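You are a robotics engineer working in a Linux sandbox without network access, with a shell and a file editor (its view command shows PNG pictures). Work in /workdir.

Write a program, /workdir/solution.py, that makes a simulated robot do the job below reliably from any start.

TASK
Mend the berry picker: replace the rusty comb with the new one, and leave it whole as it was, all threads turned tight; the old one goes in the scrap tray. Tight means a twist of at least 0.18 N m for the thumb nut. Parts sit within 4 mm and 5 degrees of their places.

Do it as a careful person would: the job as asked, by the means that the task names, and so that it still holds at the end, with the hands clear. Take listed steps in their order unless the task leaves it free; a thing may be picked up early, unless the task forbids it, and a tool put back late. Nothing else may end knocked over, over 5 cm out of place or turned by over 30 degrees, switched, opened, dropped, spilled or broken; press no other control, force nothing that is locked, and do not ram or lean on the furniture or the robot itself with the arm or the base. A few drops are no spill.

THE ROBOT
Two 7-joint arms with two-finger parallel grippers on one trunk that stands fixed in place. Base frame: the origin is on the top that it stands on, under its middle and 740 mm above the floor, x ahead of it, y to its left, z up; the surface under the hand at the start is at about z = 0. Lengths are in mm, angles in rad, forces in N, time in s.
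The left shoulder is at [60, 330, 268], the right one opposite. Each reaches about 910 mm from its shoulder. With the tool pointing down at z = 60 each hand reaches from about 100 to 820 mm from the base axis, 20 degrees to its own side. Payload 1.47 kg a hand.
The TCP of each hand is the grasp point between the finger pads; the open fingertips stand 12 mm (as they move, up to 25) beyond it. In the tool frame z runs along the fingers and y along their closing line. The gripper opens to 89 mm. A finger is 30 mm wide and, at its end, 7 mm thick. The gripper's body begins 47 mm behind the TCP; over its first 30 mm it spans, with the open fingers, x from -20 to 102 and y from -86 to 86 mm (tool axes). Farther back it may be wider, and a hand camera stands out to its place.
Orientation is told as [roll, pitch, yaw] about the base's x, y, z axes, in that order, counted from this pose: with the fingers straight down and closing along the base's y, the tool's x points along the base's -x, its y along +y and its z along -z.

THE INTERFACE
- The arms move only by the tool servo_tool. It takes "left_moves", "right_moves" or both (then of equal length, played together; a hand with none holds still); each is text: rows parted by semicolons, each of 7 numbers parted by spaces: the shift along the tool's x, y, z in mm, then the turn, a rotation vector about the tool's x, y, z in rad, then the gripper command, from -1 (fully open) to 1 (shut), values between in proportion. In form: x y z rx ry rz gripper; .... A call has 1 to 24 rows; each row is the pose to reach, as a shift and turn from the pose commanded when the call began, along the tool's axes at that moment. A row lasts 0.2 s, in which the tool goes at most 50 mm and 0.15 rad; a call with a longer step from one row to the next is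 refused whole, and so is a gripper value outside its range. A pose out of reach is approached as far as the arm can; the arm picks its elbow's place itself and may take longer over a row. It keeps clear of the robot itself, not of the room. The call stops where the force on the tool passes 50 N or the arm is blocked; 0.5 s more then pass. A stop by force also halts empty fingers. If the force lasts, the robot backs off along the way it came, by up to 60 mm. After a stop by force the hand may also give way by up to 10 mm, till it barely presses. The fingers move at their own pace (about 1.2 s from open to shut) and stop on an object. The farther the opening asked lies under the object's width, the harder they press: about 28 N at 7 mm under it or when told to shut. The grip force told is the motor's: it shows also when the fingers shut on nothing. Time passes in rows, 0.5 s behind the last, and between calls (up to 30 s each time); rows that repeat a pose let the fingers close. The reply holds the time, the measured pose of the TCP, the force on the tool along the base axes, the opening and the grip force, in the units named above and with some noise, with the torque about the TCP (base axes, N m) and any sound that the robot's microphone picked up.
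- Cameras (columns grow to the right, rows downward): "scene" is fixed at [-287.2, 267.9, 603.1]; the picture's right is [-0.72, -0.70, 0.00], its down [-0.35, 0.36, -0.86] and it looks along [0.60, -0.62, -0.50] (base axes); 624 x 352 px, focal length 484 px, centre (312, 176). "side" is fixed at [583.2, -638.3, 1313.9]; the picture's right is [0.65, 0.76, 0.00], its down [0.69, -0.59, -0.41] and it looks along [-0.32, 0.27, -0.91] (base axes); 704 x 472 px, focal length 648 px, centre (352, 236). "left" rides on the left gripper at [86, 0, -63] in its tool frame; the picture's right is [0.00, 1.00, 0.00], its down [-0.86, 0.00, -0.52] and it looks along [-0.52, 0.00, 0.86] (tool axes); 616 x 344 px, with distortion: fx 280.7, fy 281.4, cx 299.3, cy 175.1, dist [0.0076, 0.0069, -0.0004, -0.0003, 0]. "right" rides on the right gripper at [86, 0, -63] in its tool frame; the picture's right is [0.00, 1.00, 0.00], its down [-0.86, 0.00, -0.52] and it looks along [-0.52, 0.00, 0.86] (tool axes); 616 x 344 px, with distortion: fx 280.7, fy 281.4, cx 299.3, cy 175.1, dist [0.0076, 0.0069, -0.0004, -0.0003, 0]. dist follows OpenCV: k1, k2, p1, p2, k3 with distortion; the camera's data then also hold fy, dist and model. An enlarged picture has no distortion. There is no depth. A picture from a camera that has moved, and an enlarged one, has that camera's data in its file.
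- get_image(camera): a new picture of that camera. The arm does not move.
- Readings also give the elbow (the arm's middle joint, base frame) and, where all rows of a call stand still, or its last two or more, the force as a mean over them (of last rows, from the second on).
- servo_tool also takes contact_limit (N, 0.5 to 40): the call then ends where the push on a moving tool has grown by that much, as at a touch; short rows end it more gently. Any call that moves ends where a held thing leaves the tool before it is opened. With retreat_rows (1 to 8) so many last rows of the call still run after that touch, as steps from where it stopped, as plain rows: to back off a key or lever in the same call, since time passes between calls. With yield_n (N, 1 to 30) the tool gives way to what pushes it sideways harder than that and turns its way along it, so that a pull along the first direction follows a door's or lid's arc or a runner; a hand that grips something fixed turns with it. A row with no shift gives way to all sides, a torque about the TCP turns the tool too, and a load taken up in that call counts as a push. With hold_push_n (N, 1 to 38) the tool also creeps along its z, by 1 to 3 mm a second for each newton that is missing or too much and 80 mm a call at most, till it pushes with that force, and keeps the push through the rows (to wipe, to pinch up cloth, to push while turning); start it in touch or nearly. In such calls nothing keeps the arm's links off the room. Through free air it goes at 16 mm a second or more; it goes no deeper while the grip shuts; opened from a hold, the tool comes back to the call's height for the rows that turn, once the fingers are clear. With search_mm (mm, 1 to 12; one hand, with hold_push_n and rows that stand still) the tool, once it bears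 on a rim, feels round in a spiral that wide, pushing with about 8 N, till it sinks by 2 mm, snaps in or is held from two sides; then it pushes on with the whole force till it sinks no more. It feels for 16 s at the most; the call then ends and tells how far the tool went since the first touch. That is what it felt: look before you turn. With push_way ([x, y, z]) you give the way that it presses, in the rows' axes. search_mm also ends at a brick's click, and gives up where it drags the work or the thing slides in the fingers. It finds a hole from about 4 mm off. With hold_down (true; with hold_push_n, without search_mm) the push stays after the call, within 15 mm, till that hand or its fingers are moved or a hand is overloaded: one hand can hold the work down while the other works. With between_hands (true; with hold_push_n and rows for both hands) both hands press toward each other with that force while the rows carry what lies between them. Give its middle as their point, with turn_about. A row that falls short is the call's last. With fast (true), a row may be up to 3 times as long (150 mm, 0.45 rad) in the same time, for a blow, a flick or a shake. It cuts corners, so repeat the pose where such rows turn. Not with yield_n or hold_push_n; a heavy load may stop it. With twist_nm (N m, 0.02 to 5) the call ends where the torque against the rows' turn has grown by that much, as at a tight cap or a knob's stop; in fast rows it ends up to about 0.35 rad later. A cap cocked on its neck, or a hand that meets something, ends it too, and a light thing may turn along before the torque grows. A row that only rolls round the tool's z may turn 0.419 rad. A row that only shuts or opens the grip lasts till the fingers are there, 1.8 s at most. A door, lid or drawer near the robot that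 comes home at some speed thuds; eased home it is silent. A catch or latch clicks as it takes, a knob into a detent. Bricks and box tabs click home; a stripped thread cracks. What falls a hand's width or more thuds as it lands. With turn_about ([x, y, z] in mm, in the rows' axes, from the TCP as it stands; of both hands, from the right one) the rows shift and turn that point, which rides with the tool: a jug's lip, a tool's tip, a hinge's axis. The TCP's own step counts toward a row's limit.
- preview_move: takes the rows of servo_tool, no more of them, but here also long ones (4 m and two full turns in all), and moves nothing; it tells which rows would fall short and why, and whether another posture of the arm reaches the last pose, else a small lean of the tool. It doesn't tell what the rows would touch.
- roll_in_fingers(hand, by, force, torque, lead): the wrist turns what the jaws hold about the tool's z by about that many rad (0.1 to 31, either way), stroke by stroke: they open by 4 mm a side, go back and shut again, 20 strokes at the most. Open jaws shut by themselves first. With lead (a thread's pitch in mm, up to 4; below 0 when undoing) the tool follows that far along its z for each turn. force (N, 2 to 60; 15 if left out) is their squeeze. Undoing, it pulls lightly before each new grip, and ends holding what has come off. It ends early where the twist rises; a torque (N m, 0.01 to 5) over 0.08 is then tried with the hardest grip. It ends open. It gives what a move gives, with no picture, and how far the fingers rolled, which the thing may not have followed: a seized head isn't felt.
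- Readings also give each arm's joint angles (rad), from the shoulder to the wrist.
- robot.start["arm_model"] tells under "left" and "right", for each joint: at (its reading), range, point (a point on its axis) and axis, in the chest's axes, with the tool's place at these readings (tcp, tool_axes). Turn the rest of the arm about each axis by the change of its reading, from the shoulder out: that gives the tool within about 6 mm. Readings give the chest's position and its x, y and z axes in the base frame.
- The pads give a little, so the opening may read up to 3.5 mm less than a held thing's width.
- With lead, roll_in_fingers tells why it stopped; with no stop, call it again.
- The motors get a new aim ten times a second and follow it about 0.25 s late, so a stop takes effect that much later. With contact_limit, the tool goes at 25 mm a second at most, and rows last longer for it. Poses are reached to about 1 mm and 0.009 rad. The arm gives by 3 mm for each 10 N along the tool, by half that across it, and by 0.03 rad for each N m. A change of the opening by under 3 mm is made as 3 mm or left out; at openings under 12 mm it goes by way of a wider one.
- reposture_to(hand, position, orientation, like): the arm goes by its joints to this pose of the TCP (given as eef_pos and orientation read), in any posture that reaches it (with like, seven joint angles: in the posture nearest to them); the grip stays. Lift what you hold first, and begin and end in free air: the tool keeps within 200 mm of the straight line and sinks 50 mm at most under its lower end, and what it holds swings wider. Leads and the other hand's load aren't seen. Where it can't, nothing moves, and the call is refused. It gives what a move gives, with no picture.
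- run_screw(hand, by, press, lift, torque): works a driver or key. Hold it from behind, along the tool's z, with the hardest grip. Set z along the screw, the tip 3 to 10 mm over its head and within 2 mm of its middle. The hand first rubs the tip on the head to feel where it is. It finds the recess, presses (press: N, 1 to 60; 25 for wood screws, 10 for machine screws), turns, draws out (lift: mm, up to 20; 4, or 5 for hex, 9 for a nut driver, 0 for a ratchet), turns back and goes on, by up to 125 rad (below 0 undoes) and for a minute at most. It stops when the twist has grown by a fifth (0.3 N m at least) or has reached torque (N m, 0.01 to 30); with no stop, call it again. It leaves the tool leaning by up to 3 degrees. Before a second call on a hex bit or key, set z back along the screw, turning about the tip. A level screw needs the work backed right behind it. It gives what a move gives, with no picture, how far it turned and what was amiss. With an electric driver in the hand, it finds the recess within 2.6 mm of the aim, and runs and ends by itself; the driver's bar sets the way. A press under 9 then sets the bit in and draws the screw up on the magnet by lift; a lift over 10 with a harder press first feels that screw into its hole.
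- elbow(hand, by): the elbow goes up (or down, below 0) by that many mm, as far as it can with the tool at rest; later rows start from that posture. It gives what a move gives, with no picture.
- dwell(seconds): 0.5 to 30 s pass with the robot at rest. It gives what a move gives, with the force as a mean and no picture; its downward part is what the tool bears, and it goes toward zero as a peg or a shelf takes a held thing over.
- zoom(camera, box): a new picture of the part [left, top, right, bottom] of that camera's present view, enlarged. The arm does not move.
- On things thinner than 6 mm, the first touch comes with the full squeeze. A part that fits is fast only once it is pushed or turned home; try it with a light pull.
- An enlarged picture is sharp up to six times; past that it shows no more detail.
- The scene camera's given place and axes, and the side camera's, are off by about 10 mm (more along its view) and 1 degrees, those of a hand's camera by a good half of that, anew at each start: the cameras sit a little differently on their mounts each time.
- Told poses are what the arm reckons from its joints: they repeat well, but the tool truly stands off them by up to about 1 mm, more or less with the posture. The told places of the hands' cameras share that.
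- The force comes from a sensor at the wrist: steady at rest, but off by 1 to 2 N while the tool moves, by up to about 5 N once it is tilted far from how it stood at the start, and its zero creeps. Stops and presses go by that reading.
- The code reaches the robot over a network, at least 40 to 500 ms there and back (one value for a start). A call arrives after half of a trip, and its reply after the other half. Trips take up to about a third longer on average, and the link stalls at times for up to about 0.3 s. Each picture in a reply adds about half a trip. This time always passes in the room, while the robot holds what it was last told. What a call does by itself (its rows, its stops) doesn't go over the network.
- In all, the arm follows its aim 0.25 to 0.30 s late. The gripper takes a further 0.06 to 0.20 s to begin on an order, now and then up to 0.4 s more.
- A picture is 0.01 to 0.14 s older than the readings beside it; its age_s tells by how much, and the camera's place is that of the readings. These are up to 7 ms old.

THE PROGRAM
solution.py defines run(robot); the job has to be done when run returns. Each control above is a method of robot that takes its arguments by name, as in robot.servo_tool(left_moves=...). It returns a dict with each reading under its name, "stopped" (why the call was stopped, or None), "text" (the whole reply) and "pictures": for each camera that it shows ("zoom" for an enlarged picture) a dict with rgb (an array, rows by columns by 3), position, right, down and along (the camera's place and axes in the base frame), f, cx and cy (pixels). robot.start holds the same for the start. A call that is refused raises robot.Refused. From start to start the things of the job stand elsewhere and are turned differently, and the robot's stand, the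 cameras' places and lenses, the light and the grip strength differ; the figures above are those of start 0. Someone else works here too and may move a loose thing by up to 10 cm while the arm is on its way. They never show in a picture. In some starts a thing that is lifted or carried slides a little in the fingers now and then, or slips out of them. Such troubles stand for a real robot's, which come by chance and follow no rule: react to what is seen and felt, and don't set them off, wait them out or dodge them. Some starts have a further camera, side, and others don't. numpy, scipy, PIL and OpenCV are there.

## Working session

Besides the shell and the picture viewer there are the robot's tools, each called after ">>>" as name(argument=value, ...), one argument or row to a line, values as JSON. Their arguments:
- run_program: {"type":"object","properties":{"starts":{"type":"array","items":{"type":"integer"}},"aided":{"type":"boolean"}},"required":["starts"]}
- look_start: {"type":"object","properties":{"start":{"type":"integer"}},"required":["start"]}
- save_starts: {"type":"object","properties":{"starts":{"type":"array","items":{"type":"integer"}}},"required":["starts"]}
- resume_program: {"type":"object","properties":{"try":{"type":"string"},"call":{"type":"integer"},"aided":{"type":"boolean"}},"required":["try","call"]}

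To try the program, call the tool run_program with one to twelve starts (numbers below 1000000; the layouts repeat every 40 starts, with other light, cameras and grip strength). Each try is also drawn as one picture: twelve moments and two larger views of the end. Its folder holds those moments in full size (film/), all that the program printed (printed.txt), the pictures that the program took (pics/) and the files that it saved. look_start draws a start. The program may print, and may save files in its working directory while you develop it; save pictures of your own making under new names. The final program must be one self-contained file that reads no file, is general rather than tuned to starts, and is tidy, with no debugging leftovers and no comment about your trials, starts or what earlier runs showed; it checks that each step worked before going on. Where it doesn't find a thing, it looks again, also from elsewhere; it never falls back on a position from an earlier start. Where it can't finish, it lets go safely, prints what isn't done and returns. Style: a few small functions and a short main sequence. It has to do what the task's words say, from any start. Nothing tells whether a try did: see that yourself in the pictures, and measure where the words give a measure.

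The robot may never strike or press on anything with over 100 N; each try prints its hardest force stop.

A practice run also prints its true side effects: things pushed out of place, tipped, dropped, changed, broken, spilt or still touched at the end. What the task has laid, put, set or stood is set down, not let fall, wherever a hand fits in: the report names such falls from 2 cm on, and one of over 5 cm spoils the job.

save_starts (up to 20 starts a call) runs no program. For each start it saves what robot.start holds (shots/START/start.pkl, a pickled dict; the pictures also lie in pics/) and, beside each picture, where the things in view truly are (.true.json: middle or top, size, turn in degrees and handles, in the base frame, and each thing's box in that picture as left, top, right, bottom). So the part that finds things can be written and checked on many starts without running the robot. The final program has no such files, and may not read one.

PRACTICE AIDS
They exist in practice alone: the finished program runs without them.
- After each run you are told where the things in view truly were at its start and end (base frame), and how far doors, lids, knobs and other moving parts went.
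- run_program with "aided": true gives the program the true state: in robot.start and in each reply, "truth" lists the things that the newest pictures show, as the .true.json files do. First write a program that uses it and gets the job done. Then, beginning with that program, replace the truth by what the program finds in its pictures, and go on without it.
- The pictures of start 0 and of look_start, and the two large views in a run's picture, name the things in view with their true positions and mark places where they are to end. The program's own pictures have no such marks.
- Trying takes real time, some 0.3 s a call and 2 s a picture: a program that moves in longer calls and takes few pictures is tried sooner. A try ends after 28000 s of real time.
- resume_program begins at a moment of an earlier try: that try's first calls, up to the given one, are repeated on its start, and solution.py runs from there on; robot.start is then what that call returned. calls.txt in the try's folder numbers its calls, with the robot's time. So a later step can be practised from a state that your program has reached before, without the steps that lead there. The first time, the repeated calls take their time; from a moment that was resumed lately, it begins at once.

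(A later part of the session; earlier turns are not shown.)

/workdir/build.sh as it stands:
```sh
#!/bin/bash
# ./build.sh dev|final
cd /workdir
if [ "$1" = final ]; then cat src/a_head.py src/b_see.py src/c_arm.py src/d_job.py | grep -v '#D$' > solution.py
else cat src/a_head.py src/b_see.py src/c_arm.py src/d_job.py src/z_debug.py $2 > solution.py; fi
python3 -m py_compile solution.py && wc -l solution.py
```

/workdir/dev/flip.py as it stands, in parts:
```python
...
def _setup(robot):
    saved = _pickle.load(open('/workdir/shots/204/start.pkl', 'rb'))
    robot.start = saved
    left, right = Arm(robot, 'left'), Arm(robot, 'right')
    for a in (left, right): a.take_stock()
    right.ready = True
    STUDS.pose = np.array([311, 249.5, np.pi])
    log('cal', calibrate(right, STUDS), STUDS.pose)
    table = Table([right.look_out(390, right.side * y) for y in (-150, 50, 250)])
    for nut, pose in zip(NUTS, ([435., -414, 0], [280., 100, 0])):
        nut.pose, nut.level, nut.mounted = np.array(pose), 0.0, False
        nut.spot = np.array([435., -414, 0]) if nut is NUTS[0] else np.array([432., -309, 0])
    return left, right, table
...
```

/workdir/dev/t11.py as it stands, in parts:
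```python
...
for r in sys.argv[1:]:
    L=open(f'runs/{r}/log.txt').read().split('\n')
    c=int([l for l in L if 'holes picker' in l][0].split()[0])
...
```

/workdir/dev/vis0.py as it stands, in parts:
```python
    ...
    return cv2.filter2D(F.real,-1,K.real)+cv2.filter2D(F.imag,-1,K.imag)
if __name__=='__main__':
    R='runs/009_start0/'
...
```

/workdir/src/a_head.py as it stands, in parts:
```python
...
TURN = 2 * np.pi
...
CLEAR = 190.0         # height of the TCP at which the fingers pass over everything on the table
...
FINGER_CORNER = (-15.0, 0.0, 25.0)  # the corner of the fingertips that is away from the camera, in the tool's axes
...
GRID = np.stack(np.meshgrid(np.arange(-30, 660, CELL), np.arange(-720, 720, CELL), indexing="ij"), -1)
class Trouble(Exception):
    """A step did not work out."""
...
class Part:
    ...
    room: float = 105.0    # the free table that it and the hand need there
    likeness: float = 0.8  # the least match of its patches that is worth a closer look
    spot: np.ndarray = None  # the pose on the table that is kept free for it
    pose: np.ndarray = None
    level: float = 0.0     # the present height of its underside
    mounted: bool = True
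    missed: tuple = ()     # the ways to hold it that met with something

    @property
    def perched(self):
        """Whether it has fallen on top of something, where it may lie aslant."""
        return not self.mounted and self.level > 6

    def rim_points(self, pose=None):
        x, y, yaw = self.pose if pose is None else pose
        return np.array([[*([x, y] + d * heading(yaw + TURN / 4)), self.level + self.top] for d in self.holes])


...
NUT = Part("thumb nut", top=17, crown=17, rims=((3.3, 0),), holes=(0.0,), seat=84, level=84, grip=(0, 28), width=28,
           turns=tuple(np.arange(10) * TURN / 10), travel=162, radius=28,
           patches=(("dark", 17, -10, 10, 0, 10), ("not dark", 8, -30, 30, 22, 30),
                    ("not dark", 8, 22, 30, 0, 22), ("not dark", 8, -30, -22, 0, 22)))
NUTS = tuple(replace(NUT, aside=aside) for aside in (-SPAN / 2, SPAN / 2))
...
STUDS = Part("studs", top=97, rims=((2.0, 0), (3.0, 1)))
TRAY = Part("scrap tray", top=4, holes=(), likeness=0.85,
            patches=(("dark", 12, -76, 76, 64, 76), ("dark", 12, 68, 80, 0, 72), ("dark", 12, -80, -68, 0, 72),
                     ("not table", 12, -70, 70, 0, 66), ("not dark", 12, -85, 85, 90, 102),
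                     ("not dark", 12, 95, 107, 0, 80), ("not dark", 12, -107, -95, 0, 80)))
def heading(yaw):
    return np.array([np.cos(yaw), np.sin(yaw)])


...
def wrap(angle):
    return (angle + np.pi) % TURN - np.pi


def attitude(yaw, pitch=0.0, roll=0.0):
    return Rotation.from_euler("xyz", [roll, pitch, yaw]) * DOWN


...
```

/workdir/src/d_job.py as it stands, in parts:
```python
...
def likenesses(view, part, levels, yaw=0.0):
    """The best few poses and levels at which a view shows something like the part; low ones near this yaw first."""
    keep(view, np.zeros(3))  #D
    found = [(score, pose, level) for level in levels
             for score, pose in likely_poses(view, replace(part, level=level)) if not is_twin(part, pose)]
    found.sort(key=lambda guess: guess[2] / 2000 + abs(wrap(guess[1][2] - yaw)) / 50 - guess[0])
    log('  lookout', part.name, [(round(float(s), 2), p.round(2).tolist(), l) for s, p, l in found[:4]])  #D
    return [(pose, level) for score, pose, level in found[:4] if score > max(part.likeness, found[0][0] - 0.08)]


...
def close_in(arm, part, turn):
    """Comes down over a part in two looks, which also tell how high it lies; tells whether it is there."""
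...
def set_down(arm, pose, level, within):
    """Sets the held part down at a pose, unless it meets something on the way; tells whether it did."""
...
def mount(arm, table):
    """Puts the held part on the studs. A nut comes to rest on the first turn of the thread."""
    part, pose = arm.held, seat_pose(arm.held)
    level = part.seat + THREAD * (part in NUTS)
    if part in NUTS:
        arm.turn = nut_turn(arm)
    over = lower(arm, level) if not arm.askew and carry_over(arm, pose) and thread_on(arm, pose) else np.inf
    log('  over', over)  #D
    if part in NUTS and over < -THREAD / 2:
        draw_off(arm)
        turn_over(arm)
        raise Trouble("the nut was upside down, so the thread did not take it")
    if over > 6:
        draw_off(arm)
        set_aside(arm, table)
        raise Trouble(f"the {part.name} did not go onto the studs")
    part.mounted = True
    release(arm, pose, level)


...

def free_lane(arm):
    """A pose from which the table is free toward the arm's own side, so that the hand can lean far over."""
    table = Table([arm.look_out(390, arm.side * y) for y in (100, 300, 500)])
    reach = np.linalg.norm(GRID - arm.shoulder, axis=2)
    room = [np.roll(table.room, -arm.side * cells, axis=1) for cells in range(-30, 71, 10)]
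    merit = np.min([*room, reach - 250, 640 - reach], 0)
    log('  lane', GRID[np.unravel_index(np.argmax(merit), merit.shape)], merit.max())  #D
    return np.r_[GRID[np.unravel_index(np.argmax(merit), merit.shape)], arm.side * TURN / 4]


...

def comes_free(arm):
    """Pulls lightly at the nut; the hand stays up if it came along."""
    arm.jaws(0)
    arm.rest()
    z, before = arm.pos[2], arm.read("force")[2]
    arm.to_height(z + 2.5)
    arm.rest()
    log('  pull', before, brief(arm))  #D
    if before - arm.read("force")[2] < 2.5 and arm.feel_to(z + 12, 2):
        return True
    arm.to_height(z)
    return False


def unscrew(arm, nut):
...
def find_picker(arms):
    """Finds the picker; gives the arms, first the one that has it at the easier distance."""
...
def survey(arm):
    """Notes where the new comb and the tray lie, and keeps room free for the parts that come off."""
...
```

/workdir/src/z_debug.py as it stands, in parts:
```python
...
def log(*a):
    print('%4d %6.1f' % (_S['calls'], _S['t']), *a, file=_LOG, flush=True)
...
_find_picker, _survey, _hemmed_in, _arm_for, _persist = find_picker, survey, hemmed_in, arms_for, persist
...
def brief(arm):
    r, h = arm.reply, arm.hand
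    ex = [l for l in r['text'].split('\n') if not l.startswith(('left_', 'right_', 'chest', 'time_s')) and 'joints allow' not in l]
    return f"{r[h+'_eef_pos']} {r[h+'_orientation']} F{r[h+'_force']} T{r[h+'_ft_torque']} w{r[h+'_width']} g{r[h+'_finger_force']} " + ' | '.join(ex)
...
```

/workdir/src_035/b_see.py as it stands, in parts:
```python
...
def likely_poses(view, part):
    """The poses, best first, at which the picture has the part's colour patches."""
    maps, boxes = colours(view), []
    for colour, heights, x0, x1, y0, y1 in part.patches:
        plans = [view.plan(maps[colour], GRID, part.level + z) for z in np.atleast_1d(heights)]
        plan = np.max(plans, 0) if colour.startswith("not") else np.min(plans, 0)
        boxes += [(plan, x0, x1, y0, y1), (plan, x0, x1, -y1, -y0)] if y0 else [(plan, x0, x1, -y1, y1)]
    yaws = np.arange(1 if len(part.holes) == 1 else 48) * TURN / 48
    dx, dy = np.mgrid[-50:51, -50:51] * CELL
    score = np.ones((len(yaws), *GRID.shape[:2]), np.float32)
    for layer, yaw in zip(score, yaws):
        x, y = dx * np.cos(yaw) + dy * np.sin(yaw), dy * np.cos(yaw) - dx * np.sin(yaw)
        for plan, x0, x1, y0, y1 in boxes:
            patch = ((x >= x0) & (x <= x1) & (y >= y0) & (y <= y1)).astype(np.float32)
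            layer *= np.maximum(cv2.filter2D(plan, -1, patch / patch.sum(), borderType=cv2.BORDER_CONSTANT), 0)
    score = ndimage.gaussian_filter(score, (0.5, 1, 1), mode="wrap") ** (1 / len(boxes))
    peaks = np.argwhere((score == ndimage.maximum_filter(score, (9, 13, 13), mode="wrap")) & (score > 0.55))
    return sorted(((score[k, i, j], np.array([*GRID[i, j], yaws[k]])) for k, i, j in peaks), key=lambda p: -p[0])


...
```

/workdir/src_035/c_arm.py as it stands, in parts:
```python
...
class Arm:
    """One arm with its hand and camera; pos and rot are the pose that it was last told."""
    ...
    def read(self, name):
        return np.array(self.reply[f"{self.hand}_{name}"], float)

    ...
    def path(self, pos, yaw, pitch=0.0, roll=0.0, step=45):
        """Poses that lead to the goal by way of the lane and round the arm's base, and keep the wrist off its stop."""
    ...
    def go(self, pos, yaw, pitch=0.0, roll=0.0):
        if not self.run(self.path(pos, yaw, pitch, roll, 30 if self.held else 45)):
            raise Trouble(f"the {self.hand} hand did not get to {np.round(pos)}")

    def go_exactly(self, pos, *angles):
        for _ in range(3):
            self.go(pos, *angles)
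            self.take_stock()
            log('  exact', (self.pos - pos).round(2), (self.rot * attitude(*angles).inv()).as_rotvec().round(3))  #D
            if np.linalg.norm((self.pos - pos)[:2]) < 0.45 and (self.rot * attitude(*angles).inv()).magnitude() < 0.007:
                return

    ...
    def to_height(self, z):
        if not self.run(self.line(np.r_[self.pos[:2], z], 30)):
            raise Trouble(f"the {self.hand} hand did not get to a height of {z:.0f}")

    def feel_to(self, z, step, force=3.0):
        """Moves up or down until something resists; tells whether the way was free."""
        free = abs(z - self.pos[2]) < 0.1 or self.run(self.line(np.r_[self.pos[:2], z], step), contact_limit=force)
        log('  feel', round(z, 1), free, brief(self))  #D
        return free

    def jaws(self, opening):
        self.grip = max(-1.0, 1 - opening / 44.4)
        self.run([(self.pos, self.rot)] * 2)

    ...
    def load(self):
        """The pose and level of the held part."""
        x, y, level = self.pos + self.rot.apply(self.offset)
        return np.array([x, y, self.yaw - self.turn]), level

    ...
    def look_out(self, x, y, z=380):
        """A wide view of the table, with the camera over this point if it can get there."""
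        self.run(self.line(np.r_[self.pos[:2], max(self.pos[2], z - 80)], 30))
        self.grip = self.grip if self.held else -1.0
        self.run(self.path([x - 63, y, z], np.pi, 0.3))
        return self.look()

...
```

```bash
cd /workdir && cp -r src src_037 && cat > dev/nut3.py <<'E'
import sys,glob,pickle,numpy as np,cv2
sys.path.insert(0,'/workdir')
src=''.join(l for f in ('a_head','b_see') for l in open(f'/workdir/src/{f}.py') if not l.rstrip().endswith('#D'))
A={}; exec(src,A)
B={}; exec(src.replace("np.arange(1 if len(part.holes) == 1 else 48) * TURN / 48","np.arange(0, 48, 6 if len(part.holes) == 1 else 1) * TURN / 48"),B)
from dataclasses import replace
for f in sys.argv[1:]:
    d=pickle.load(open(f,'rb'))
    if d['pic']['f']>300: continue
    out=[]
    for M,p in ((A,None),(B,(("dark", 17, -10, 10, 0, 10), ("not dark", 8, -30, 8, 22, 30),("not dark", 8, -30, -22, 0, 22)))):
        v=M['View'](d['pic'],np.zeros(6)); v.eye,v.axes=d['eye'],d['axes']
        part=replace(M['NUT'],level=0.0)
        if p: part=replace(part,patches=p)
        out.append([(round(float(s),2),p[:2].astype(int).tolist()) for s,p in M['likely_poses'](v,part)[:6]])
    print(f.split('/')[-1],d['eye'].round()); print('   ',out[0]); print('   ',out[1])
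E
python3 dev/nut3.py runs/037_start204/z0053.pkl runs/037_start204/z0165.pkl runs/037_start204/z02[2-9]*.pkl runs/037_start204/z03*.pkl
```

```text
z0053.pkl [324. 102. 381.]
    [(0.98, [321, 30]), (0.82, [96, -267]), (0.82, [123, 339]), (0.76, [135, 276]), (0.75, [237, 45]), (0.73, [198, 138])]
    [(0.98, [321, 30]), (0.93, [246, -45]), (0.93, [33, 39]), (0.9, [129, 273]), (0.88, [132, -216]), (0.87, [27, -27])]
z0165.pkl [ 402. -179.  381.]
    [(0.98, [429, -420]), (0.98, [357, -111]), (0.84, [288, 132]), (0.83, [438, 165]), (0.82, [201, -549]), (0.77, [447, -81])]
    [(0.98, [429, -417]), (0.98, [357, -111]), (0.96, [186, -354]), (0.93, [276, -177]), (0.91, [285, 132]), (0.91, [459, -81])]
z0226.pkl [354. 207. 381.]
    [(0.84, [435, 165]), (0.81, [435, 291]), (0.77, [201, 147]), (0.77, [120, 327]), (0.75, [240, 54]), (0.75, [36, 315])]
    [(0.97, [285, -102]), (0.94, [243, -39]), (0.92, [150, 378]), (0.88, [438, 153]), (0.87, [162, 15]), (0.86, [117, 312])]
z0240.pkl [ 400. -225.  380.]
    [(0.98, [429, -417]), (0.81, [288, 138]), (0.78, [204, -579]), (0.78, [96, -543]), (0.77, [456, 6]), (0.76, [444, -81])]
    [(0.99, [429, -417]), (0.97, [291, -99]), (0.96, [186, -402]), (0.94, [276, -177]), (0.94, [450, -81]), (0.91, [126, -324])]
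z0246.pkl [ 400. -225.  380.]
    [(0.98, [429, -417]), (0.81, [288, 138]), (0.78, [204, -579]), (0.78, [96, -543]), (0.77, [456, 6]), (0.76, [444, -81])]
    [(0.99, [429, -417]), (0.97, [291, -99]), (0.96, [186, -402]), (0.94, [276, -177]), (0.94, [450, -81]), (0.91, [126, -324])]
z0271.pkl [ 394. -297.  470.]
    [(0.98, [432, -417]), (0.8, [213, -615]), (0.79, [210, -561]), (0.79, [18, 54]), (0.77, [282, 138]), (0.77, [141, -579])]
    [(0.98, [432, -417]), (0.97, [294, -99]), (0.96, [450, -81]), (0.95, [132, -519]), (0.94, [279, -177]), (0.93, [285, 138])]
z0281.pkl [ 394. -447.  469.]
    [(0.98, [432, -420]), (0.84, [141, -591]), (0.81, [210, -657]), (0.76, [63, -591]), (0.75, [438, -84]), (0.75, [105, -561])]
    [(0.98, [432, -420]), (0.97, [447, -81]), (0.96, [294, -96]), (0.95, [279, -180]), (0.94, [39, -33]), (0.93, [135, -240])]
z0303.pkl [ 392. -147.  470.]
    [(0.98, [429, -417]), (0.82, [438, 171]), (0.81, [291, 132]), (0.8, [99, 279]), (0.79, [123, 336]), (0.79, [480, -81])]
    [(0.99, [429, -417]), (0.97, [291, -99]), (0.95, [135, -366]), (0.92, [276, -174]), (0.91, [246, -39]), (0.91, [129, 60])]
z0333.pkl [ 396. -598.  471.]
    [(0.98, [435, -420]), (0.83, [141, -684]), (0.8, [192, -597]), (0.79, [51, -615]), (0.78, [30, -243]), (0.78, [126, -318])]
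    [(0.98, [435, -420]), (0.95, [282, -177]), (0.93, [9, -36]), (0.93, [147, -390]), (0.92, [144, -213]), (0.85, [258, -570])]
z0353.pkl [392.   3. 469.]
    [(0.98, [429, -420]), (0.87, [504, 312]), (0.83, [441, 192]), (0.82, [435, 162]), (0.79, [120, 333]), (0.79, [435, 15])]
    [(0.98, [429, -420]), (0.98, [288, -99]), (0.94, [114, -306]), (0.93, [246, -42]), (0.93, [510, 315]), (0.91, [48, -3])]
z0385.pkl [392. 152. 471.]
    [(0.94, [504, 267]), (0.88, [438, 177]), (0.84, [507, 366]), (0.8, [432, 291]), (0.79, [444, 6]), (0.79, [117, 312])]
    [(0.98, [285, -99]), (0.96, [507, 267]), (0.93, [243, -42]), (0.92, [138, 360]), (0.91, [33, 42]), (0.9, [438, 180])]
```

```bash
cd /workdir && python3 - <<'E'
import pickle,cv2,numpy as np
ims=[pickle.load(open(f'runs/037_start204/z{n:04d}.pkl','rb'))['pic']['rgb'] for n in (240,226)]
cv2.imwrite('dev/m.png',cv2.resize(np.vstack(ims)[...,::-1],None,fx=1.6,fy=1.6))
E
```

```text
(no output)
```

View /workdir/dev/m.png

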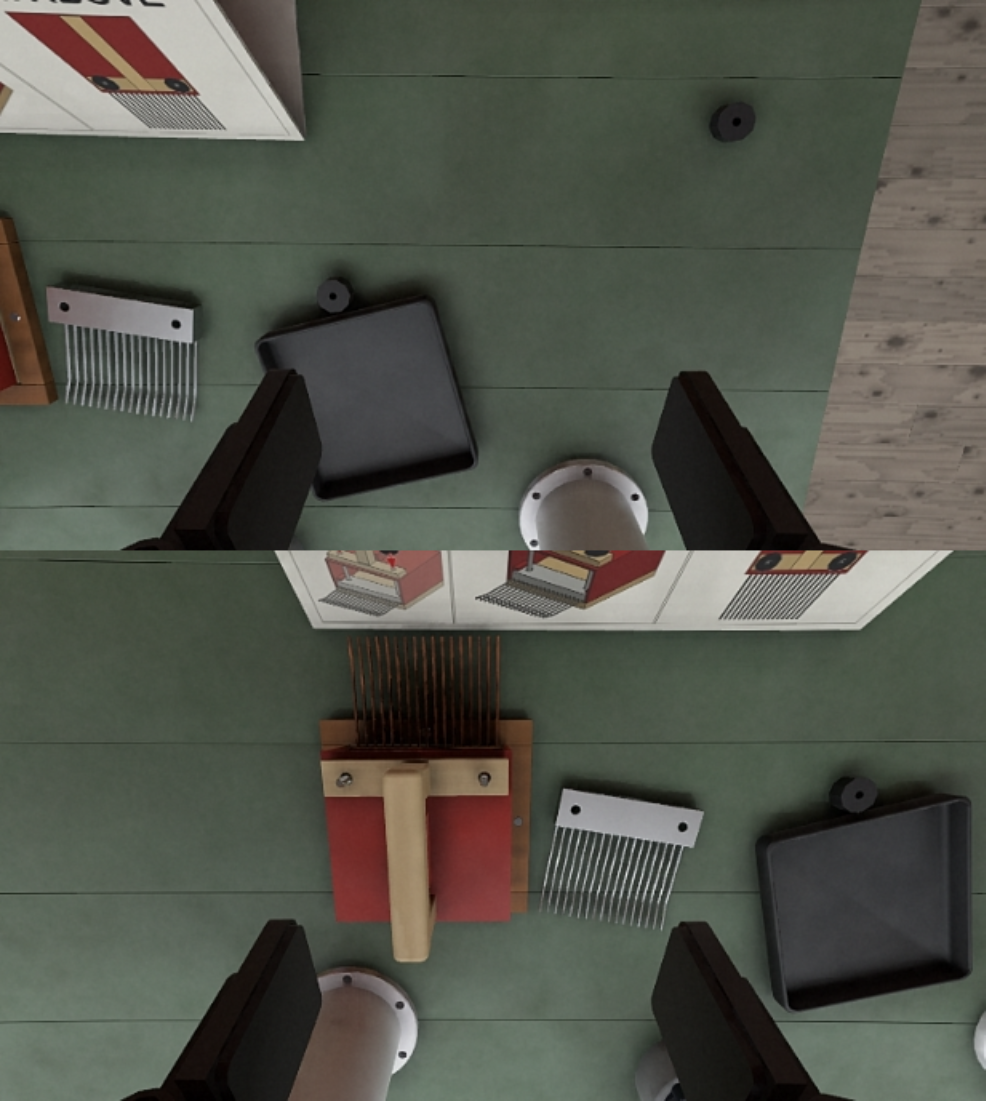

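```bash
cd /workdir && cat > dev/nut4.py <<'E'
import sys,glob,pickle,re,numpy as np,cv2
from multiprocessing import Pool
from dataclasses import replace
src=''.join(l for f in ('a_head','b_see') for l in open(f'/workdir/src/{f}.py') if not l.rstrip().endswith('#D'))
A={}; exec(src,A)
B={}; exec(src.replace("np.arange(1 if len(part.holes) == 1 else 48) * TURN / 48","np.arange(0, 48, 4 if len(part.holes) == 1 else 1) * TURN / 48"),B)
V=[(A,A['NUT'].patches),(B,(("dark", 17, -10, 10, 0, 10), ("not dark", 8, -30, 8, 22, 30),("not dark", 8, -30, -22, 0, 22))),
   (B,(("dark", 17, -10, 10, 0, 10), ("not dark", 8, -8, 12, 20, 28),("not dark", 8, -30, -22, 0, 22)))]
def one(run):
    nuts=[]
    for l in open(run+'/log.txt'):
        m=re.match(r'\s*(\d+).*TRUE thumb nut \(([-\d.]+), ([-\d.]+), ([-\d.]+)\)',l)
        if m and float(m[4])<10: nuts.append((float(m[2]),float(m[3])))
    if not nuts: return ''
    nuts=np.array(nuts); out=''; n=0
    for f in sorted(glob.glob(run+'/z*.pkl')):
        d=pickle.load(open(f,'rb'))
        if d['pic']['f']>300 or d['pic']['rgb'].shape[1]<500: continue
        row=[]
        for M,p in V:
            v=M['View'](d['pic'],np.zeros(6)); v.eye,v.axes=d['eye'],d['axes']
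            r=M['likely_poses'](v,replace(M['NUT'],level=0.0,patches=p))
            t=[round(float(s),2) for s,p in r if np.linalg.norm(nuts-p[:2],axis=1).min()<14][:2]
            fl=[round(float(s),2) for s,p in r if np.linalg.norm(nuts-p[:2],axis=1).min()>=14][:3]
            row.append(f'{str(t):14s}{str(fl):22s}')
        out+=f[-22:]+' '+' | '.join(row)+'\n'; n+=1
        if n==2: break
    return out
if __name__=='__main__':
    cv2.setNumThreads(1)
    with Pool(4) as p:
        for o in p.imap(one,sorted(glob.glob('runs/03[347]_start*'))): print(o,end='')
E
nproc; time python3 dev/nut4.py
```

```text
2
033_start100/z0009.pkl []            [0.98, 0.89, 0.77]     | []            [0.99, 0.98, 0.94]     | []            [0.96, 0.94, 0.92]    
033_start100/z0259.pkl [0.98, 0.98]  [0.82, 0.8, 0.79]      | [0.98, 0.97]  [0.94, 0.94, 0.92]     | [0.98, 0.98]  [0.9, 0.86, 0.86]     
033_start102/z0009.pkl []            [0.98, 0.87, 0.86]     | []            [0.99, 0.98, 0.96]     | []            [0.97, 0.95, 0.95]    
033_start102/z0215.pkl []            [0.81, 0.76, 0.76]     | []            [0.97, 0.95, 0.91]     | []            [0.92, 0.92, 0.87]    
033_start103/z0009.pkl []            [0.98, 0.88, 0.87]     | []            [0.99, 0.98, 0.95]     | []            [0.96, 0.95, 0.92]    
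033_start103/z0257.pkl [0.98, 0.98]  [0.85, 0.81, 0.8]      | [0.98, 0.97]  [0.94, 0.94, 0.93]     | [0.97, 0.97]  [0.86, 0.86, 0.86]    
033_start105/z0009.pkl []            [0.95, 0.94, 0.82]     | []            [0.99, 0.97, 0.97]     | []            [0.95, 0.94, 0.94]    
033_start105/z0096.pkl []            [0.99, 0.73, 0.7]      | []            [1.0, 0.96, 0.94]      | []            [0.98, 0.97, 0.89]    
033_start108/z0009.pkl []            [0.92, 0.91, 0.84]     | []            [0.98, 0.97, 0.97]     | []            [0.96, 0.95, 0.95]    
033_start108/z0235.pkl []            [0.85, 0.81, 0.79]     | []            [0.94, 0.93, 0.93]     | []            [0.88, 0.88, 0.86]    
033_start109/z0009.pkl []            [0.97, 0.87, 0.84]     | []            [0.98, 0.98, 0.97]     | []            [0.96, 0.96, 0.93]    
033_start109/z0255.pkl [0.98, 0.98]  [0.85, 0.84, 0.81]     | [0.98, 0.98]  [0.94, 0.93, 0.93]     | [0.98, 0.98]  [0.92, 0.9, 0.89]     
033_start110/z0009.pkl []            [0.94, 0.85, 0.8]      | []            [0.98, 0.98, 0.97]     | []            [0.96, 0.95, 0.95]    
033_start110/z0231.pkl []            [0.85, 0.84, 0.82]     | []            [0.97, 0.97, 0.95]     | []            [0.96, 0.91, 0.89]    
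033_start111/z0009.pkl []            [0.94, 0.83, 0.8]      | []            [0.98, 0.97, 0.97]     | []            [0.95, 0.95, 0.95]    
033_start111/z0233.pkl []            [0.76, 0.75, 0.73]     | []            [0.96, 0.93, 0.93]     | []            [0.94, 0.9, 0.85]     
033_start112/z0009.pkl []            [0.96, 0.95, 0.83]     | []            [0.98, 0.97, 0.97]     | []            [0.96, 0.95, 0.95]    
033_start112/z0233.pkl []            [0.82, 0.82, 0.81]     | []            [0.95, 0.94, 0.94]     | []            [0.95, 0.93, 0.87]    
033_start116/z0009.pkl []            [0.93, 0.92, 0.87]     | []            [0.98, 0.97, 0.97]     | []            [0.96, 0.96, 0.95]    
033_start116/z0231.pkl []            [0.83, 0.82, 0.79]     | []            [0.94, 0.92, 0.91]     | []            [0.89, 0.89, 0.88]    
033_start117/z0009.pkl []            [0.93, 0.93, 0.87]     | []            [0.98, 0.97, 0.97]     | []            [0.96, 0.95, 0.94]    
033_start117/z0233.pkl []            [0.92, 0.91, 0.83]     | []            [0.97, 0.95, 0.95]     | []            [0.96, 0.94, 0.93]    
033_start118/z0009.pkl []            [0.96, 0.93, 0.81]     | []            [0.98, 0.97, 0.97]     | []            [0.96, 0.95, 0.94]    
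033_start118/z0225.pkl []            [0.94, 0.83, 0.81]     | []            [0.98, 0.96, 0.94]     | []            [0.96, 0.93, 0.93]    
034_start106/z0009.pkl []            [0.94, 0.83, 0.79]     | []            [0.98, 0.98, 0.97]     | []            [0.96, 0.96, 0.95]    
034_start106/z0231.pkl []            [0.78, 0.76, 0.75]     | []            [0.96, 0.95, 0.95]     | []            [0.94, 0.94, 0.84]    
034_start110/z0009.pkl []            [0.94, 0.85, 0.8]      | []            [0.98, 0.98, 0.97]     | []            [0.96, 0.95, 0.95]    
034_start110/z0229.pkl []            [0.85, 0.85, 0.84]     | []            [0.98, 0.97, 0.94]     | []            [0.96, 0.92, 0.91]    
034_start119/z0009.pkl []            [0.95, 0.93, 0.84]     | []            [0.98, 0.98, 0.97]     | []            [0.96, 0.95, 0.95]    
034_start119/z0140.pkl [0.95]        [0.8, 0.75, 0.74]      | [0.99, 0.92]  [0.97, 0.95, 0.93]     | [0.98, 0.87]  [0.95, 0.88, 0.86]    
/034_start81/z0009.pkl []            [0.89, 0.84, 0.79]     | []            [0.98, 0.98, 0.96]     | []            [0.95, 0.95, 0.87]    
/034_start81/z0216.pkl []            [0.86, 0.8, 0.78]      | []            [0.96, 0.94, 0.93]     | []            [0.92, 0.92, 0.89]    
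/034_start86/z0009.pkl []            [0.96, 0.87, 0.83]     | []            [0.99, 0.98, 0.97]     | []            [0.96, 0.95, 0.89]    
/034_start86/z0254.pkl []            [0.79, 0.77, 0.77]     | []            [0.95, 0.94, 0.93]     | []            [0.94, 0.89, 0.89]    
/034_start87/z0009.pkl []            [0.97, 0.87, 0.85]     | []            [0.99, 0.98, 0.96]     | []            [0.95, 0.95, 0.95]    
/034_start87/z0149.pkl []            [0.99, 0.8, 0.79]      | []            [0.99, 0.98, 0.97]     | []            [0.97, 0.97, 0.96]    
/034_start88/z0009.pkl []            [0.92, 0.9, 0.88]      | []            [0.98, 0.98, 0.97]     | []            [0.96, 0.96, 0.95]    
/034_start88/z0088.pkl []            [0.99, 0.83, 0.76]     | [0.94]        [0.99, 0.97, 0.92]     | [0.89]        [0.97, 0.97, 0.91]    
/034_start92/z0009.pkl []            [0.98, 0.88, 0.85]     | []            [0.98, 0.98, 0.96]     | []            [0.95, 0.95, 0.94]    
/034_start92/z0155.pkl []            [0.99, 0.81, 0.81]     | []            [0.99, 0.97, 0.97]     | []            [0.97, 0.97, 0.95]    
/034_start95/z0009.pkl []            [0.93, 0.84, 0.81]     | []            [0.99, 0.98, 0.97]     | []            [0.96, 0.95, 0.95]    
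/034_start95/z0168.pkl [0.99, 0.98]  [0.81, 0.73, 0.73]     | [0.99, 0.98]  [0.97, 0.97, 0.97]     | [0.98, 0.98]  [0.95, 0.93, 0.9]     
/034_start98/z0009.pkl []            [0.93, 0.85, 0.83]     | []            [0.98, 0.98, 0.98]     | []            [0.96, 0.96, 0.94]    
/034_start98/z0233.pkl []            [0.83, 0.83, 0.83]     | []            [0.97, 0.94, 0.94]     | []            [0.92, 0.91, 0.9]     
/034_start99/z0009.pkl []            [0.91, 0.87, 0.78]     | []            [0.98, 0.97, 0.97]     | []            [0.95, 0.95, 0.95]    
/034_start99/z0237.pkl []            [0.86, 0.81, 0.79]     | []            [0.96, 0.96, 0.95]     | []            [0.88, 0.88, 0.88]    
037_start204/z0053.pkl [0.98]        [0.82, 0.82, 0.76]     | [0.97]        [0.95, 0.95, 0.91]     | [0.97]        [0.87, 0.86, 0.86]    
037_start204/z0151.pkl [0.98]        [0.84, 0.83, 0.78]     | [0.98]        [0.97, 0.9, 0.89]      | [0.98, 0.97]  [0.91, 0.9, 0.89]     
real	0m28.477s
user	0m52.741s
sys	0m2.065s
```

```bash
cd /workdir && python3 - <<'E'
import re
def sub(f,a,b):
    s=open(f).read(); assert s.count(a)==1,(f,a,s.count(a)); open(f,'w').write(s.replace(a,b))
sub('src/a_head.py','''travel=162, radius=28,
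           patches=(("dark", 17, -10, 10, 0, 10), ("not dark", 8, -30, 30, 22, 30),
                    ("not dark", 8, 22, 30, 0, 22), ("not dark", 8, -30, -22, 0, 22)))''','''travel=162, radius=28, likeness=0.9,
           patches=(("dark", 17, -10, 10, 0, 10), ("not dark", 8, -8, 12, 20, 28), ("not dark", 8, -30, -22, 0, 22)))''')
sub('src/a_head.py','''holes=(), likeness=0.85,''','''holes=(), radius=115, mounted=False, likeness=0.85,''')
sub('src/b_see.py',"np.arange(1 if len(part.holes) == 1 else 48) * TURN / 48","np.arange(0, 48, 4 if part.round else 1) * TURN / 48")
sub('src/a_head.py','''    @property
    def perched(self):''','''    @property
    def round(self):
        return len(self.holes) == 1

    @property
    def perched(self):''')
sub('src/d_job.py',"abs(wrap(guess[1][2] - yaw)) / 50 - guess[0])","(not part.round) * abs(wrap(guess[1][2] - yaw)) / 50 - guess[0])")
s=open('src/d_job.py').read()
i,j=s.index('def free_lane'),s.index('def comes_free')
s=s[:i]+'''def free_lane(arm, table):
    """A pose from which the table is free toward the arm's own side, so that the hand can lean far over."""
    reach = np.linalg.norm(GRID - arm.shoulder, axis=2)
    room = np.min([table.room] + [np.linalg.norm(GRID - part.pose[:2], axis=2) - part.radius
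                                  for part in (TRAY, *NUTS) if not part.mounted and part is not arm.held], 0)
    lane = [np.roll(room, -arm.side * cells, axis=1) for cells in range(-30, 71, 10)]
    merit = np.min([*lane, reach - 250, 640 - reach], 0)
    log('  lane', GRID[np.unravel_index(np.argmax(merit), merit.shape)], merit.max())  #D
    return np.r_[GRID[np.unravel_index(np.argmax(merit), merit.shape)], arm.side * TURN / 4]


def turn_over(arm, table):
    """Sets the held nut down and tips it over twice: it is taken with the hand leaning one way, and let go leaning the other."""
    nut, lane = arm.held, free_lane(arm, table)
    if not (set_down(arm, lane - [0, 0, arm.turn], 0.0, 12) and close_in(arm, nut, arm.turn)):
        raise Trouble("the nut could not be set down to turn it over")
    arm.jaws(nut.width + 20)
    for pitch, back, height, opening in ((TURN / 6, 0, 1.5, 0), (-TURN / 12, 6, 7, nut.width + 20)) * 2:
        pos = np.r_[nut.pose[:2] + back * heading(lane[2]), height] - attitude(lane[2], pitch).apply(FINGER_CORNER)
        arm.go_exactly(pos + [0, 0, 30], lane[2], pitch)
        arm.feel_to(pos[2], 1.5)
        arm.jaws(opening)
        log('  tip', brief(arm))  #D
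        arm.to_height(pos[2] + 30)
    arm.go([*pos[:2], CLEAR], lane[2])


'''+s[j:]
s=s.replace("        turn_over(arm)\n","        turn_over(arm, table)\n")
open('src/d_job.py','w').write(s)
E
cat > dev/flip2.py <<'E'

_CAP = 330
def _run(robot):
    global tighten
    arms = [Arm(robot, "left"), Arm(robot, "right")]
    arm, other = find_picker(arms)
    table = survey(arm)
    for p in (TRAY,):
        if p.pose is None: p.pose = np.array([200., 900, 0])
    nut = NUTS[0]
    unscrew(arm, nut)
    turn_over(arm, table)
    log('== flipped once')
    def tighten(arm, nut): log('  (tighten)')
    _persist(fit, arm, other, table, nut)
    arm.look_out(350, 0)
E
./build.sh dev dev/flip2.py; grep -n "part in NUTS\|part not in NUTS" src/d_job.py | wc -l
python3 - <<'E'
import pickle,numpy as np,importlib.util,os
os.chdir('/tmp')
src=''.join(l for f in ('a_head','b_see') for l in open(f'/workdir/src/{f}.py') if not l.rstrip().endswith('#D'))
A={}; exec(src,A)
for n in (226,240,271,303,353):
    d=pickle.load(open(f'/workdir/runs/037_start204/z{n:04d}.pkl','rb'))
    v=A['View'](d['pic'],np.zeros(6)); v.eye,v.axes=d['eye'],d['axes']
    print([(round(float(s),2),p.round(1).tolist()) for s,p in A['likely_poses'](v,A['replace'](A['NUT'],level=0.))[:5]])
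E
grep -h "TRUE picker sole" runs/03[34]_start*/log.txt | head -0; python3 - <<'E'
import json,glob
for s in (0,1,2,3,4,5,6,7,8,9,10,11):
    f=glob.glob(f'/workdir/shots/{s}/pics/*side.true.json')+glob.glob(f'/workdir/shots/{s}/pics/*scene.true.json')
    if f:
        t=json.load(open(f[0])); t=t if isinstance(t,list) else t.get('things',t)
        print(s,[(x['name'][-6:],x.get('centre')) for x in t if x['name'] in('picker sole','scrap tray','new comb')])
E
```

```text
1245 solution.py
10
[(0.93, [291.0, -99.0, 3.7]), (0.92, [150.0, 378.0, 2.6]), (0.91, [243.0, -36.0, 4.2]), (0.89, [435.0, 153.0, 1.0]), (0.87, [120.0, 339.0, 2.1])]
[(0.98, [429.0, -417.0, 5.2]), (0.98, [429.0, -417.0, 2.1]), (0.96, [189.0, -399.0, 3.7]), (0.93, [294.0, -99.0, 3.1]), (0.93, [450.0, -81.0, 0.5])]
[(0.97, [432.0, -417.0, 4.2]), (0.96, [135.0, -519.0, 3.7]), (0.94, [447.0, -81.0, 0.5]), (0.93, [294.0, -96.0, 3.7]), (0.88, [0.0, 69.0, 2.1])]
[(0.98, [429.0, -417.0, 5.2]), (0.98, [429.0, -417.0, 2.1]), (0.94, [294.0, -99.0, 3.1]), (0.93, [141.0, -366.0, 3.1]), (0.92, [135.0, 57.0, 2.6])]
[(0.98, [429.0, -420.0, 4.7]), (0.97, [429.0, -423.0, 1.6]), (0.96, [291.0, -96.0, 3.7]), (0.93, [507.0, 309.0, 1.0]), (0.91, [132.0, 210.0, 2.6])]
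0 [('w comb', [307.0, -287.0, 7.0]), ('p tray', None), ('p tray', [222.0, -539.0, 11.0]), ('r sole', [215.0, -100.0, 49.0])]
1 [('w comb', [181.0, 65.0, 7.0]), ('p tray', None), ('r sole', [265.0, 250.0, 49.0]), ('p tray', [188.0, -144.0, 11.0])]
2 [('w comb', [314.0, -296.0, 7.0]), ('p tray', None), ('p tray', [263.0, -524.0, 11.0]), ('r sole', [215.0, -100.0, 49.0])]
3 [('w comb', [214.0, 70.0, 7.0]), ('p tray', None), ('r sole', [265.0, 250.0, 49.0])]
4 [('w comb', [228.0, 88.0, 7.0]), ('p tray', None), ('r sole', [265.0, 250.0, 49.0]), ('p tray', [188.0, -129.0, 11.0])]
5 [('w comb', [240.0, 55.0, 7.0]), ('p tray', None), ('r sole', [265.0, 250.0, 49.0]), ('p tray', [373.0, -173.0, 11.0])]
6 [('w comb', [389.0, 100.0, 7.0]), ('p tray', None), ('p tray', [212.0, -120.0, 11.0]), ('r sole', [265.0, 250.0, 49.0])]
7 [('w comb', [226.0, 70.0, 7.0]), ('p tray', None), ('p tray', [316.0, -179.0, 11.0]), ('r sole', [265.0, 250.0, 49.0])]
8 [('w comb', [218.0, -264.0, 7.0]), ('p tray', None), ('r sole', [215.0, -100.0, 49.0]), ('p tray', [95.0, -514.0, 11.0])]
9 [('w comb', [121.0, 57.0, 7.0]), ('p tray', None), ('p tray', [274.0, -160.0, 11.0]), ('r sole', [265.0, 250.0, 49.0])]
10 [('w comb', [179.0, 95.0, 7.0]), ('p tray', None), ('r sole', [265.0, 250.0, 49.0]), ('p tray', [269.0, -143.0, 11.0])]
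11 [('w comb', [176.0, 64.0, 7.0]), ('p tray', None), ('p tray', [286.0, -159.0, 11.0])]
```

```bash
cd /workdir && sed -i 's/ndimage.maximum_filter(score, (9, 13, 13), mode="wrap")/ndimage.maximum_filter(score, 13, mode="wrap")/' src/b_see.py && ./build.sh dev dev/flip2.py
```

```text
1245 solution.py
```

>>> run_program(
  starts=[100,103],
  aided=true,
)

```text
start 100: the program ran to its end; ended at 607 s after 282 calls; force stops 0; side effects: none; picture: runs/038_start100/film.png
truly, at the start (base frame, mm): new comb middle [182.0, 90.0, 7.0], turned -160.0 degrees; picker hood middle [265.0, 250.0, 51.0], turned -90.0 degrees; picker handle middle [267.0, 250.0, 106.0], turned -90.0 degrees; thumb nut middle [220.0, 296.0, 92.0], turned -90.0 degrees; thumb nut middle [220.0, 204.0, 92.0], turned -90.0 degrees; rusty comb middle [178.0, 250.0, 19.0], turned -90.0 degrees; scrap tray top [275.0, -145.0, 4.0], turned -117.0 degrees; picker leaflet middle [588.0, 101.0, 133.0], turned -94.0 degrees; picker sole middle [265.0, 250.0, 49.0], turned -90.0 degrees; scrap tray middle [275.0, -145.0, 11.0], turned -117.0 degrees; berry punnet middle [620.0, 550.0, 35.0], turned -90.0 degrees
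truly, at the end (base frame, mm): new comb middle [182.0, 90.0, 7.0], turned -160.0 degrees; picker hood middle [264.0, 250.0, 51.0], turned -90.0 degrees; picker handle middle [266.0, 250.0, 106.0], turned -90.0 degrees; thumb nut middle [219.0, 296.0, 92.0], turned -90.0 degrees; thumb nut middle [219.0, 204.0, 98.0], turned -34.0 degrees; rusty comb middle [177.0, 250.0, 19.0], turned -90.0 degrees; scrap tray top [275.0, -145.0, 4.0], turned -117.0 degrees; scrap tray middle [275.0, -145.0, 11.0], turned -117.0 degrees; picker leaflet middle [588.0, 101.0, 133.0], turned -94.0 degrees; picker sole middle [264.0, 250.0, 49.0], turned -90.0 degrees

start 103: the program ran to its end; ended at 558 s after 330 calls; force stops 0; side effects: none; picture: runs/038_start103/film.png
truly, at the start (base frame, mm): new comb middle [174.0, 69.0, 7.0], turned -49.0 degrees; picker hood middle [265.0, 250.0, 51.0], turned -90.0 degrees; picker handle middle [267.0, 250.0, 106.0], turned -90.0 degrees; thumb nut middle [220.0, 296.0, 92.0], turned -90.0 degrees; thumb nut middle [220.0, 204.0, 92.0], turned -90.0 degrees; rusty comb middle [178.0, 250.0, 19.0], turned -90.0 degrees; scrap tray top [272.0, -157.0, 4.0], turned -84.0 degrees; picker leaflet middle [551.0, 58.0, 133.0], turned -89.0 degrees; picker sole middle [265.0, 250.0, 49.0], turned -90.0 degrees; scrap tray middle [272.0, -157.0, 11.0], turned -84.0 degrees; berry punnet middle [620.0, 550.0, 35.0], turned -90.0 degrees
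truly, at the end (base frame, mm): 
        ~~~~~~~~~~~~~~~~^^^^^^^^^^^^^
  File "solution.py", line 1210, in call
    if _S['calls'] > _CAP: raise SystemError('cap')
                           ^^^^^^^^^^^^^^^^^^^^^^^^
SystemError: cap
```

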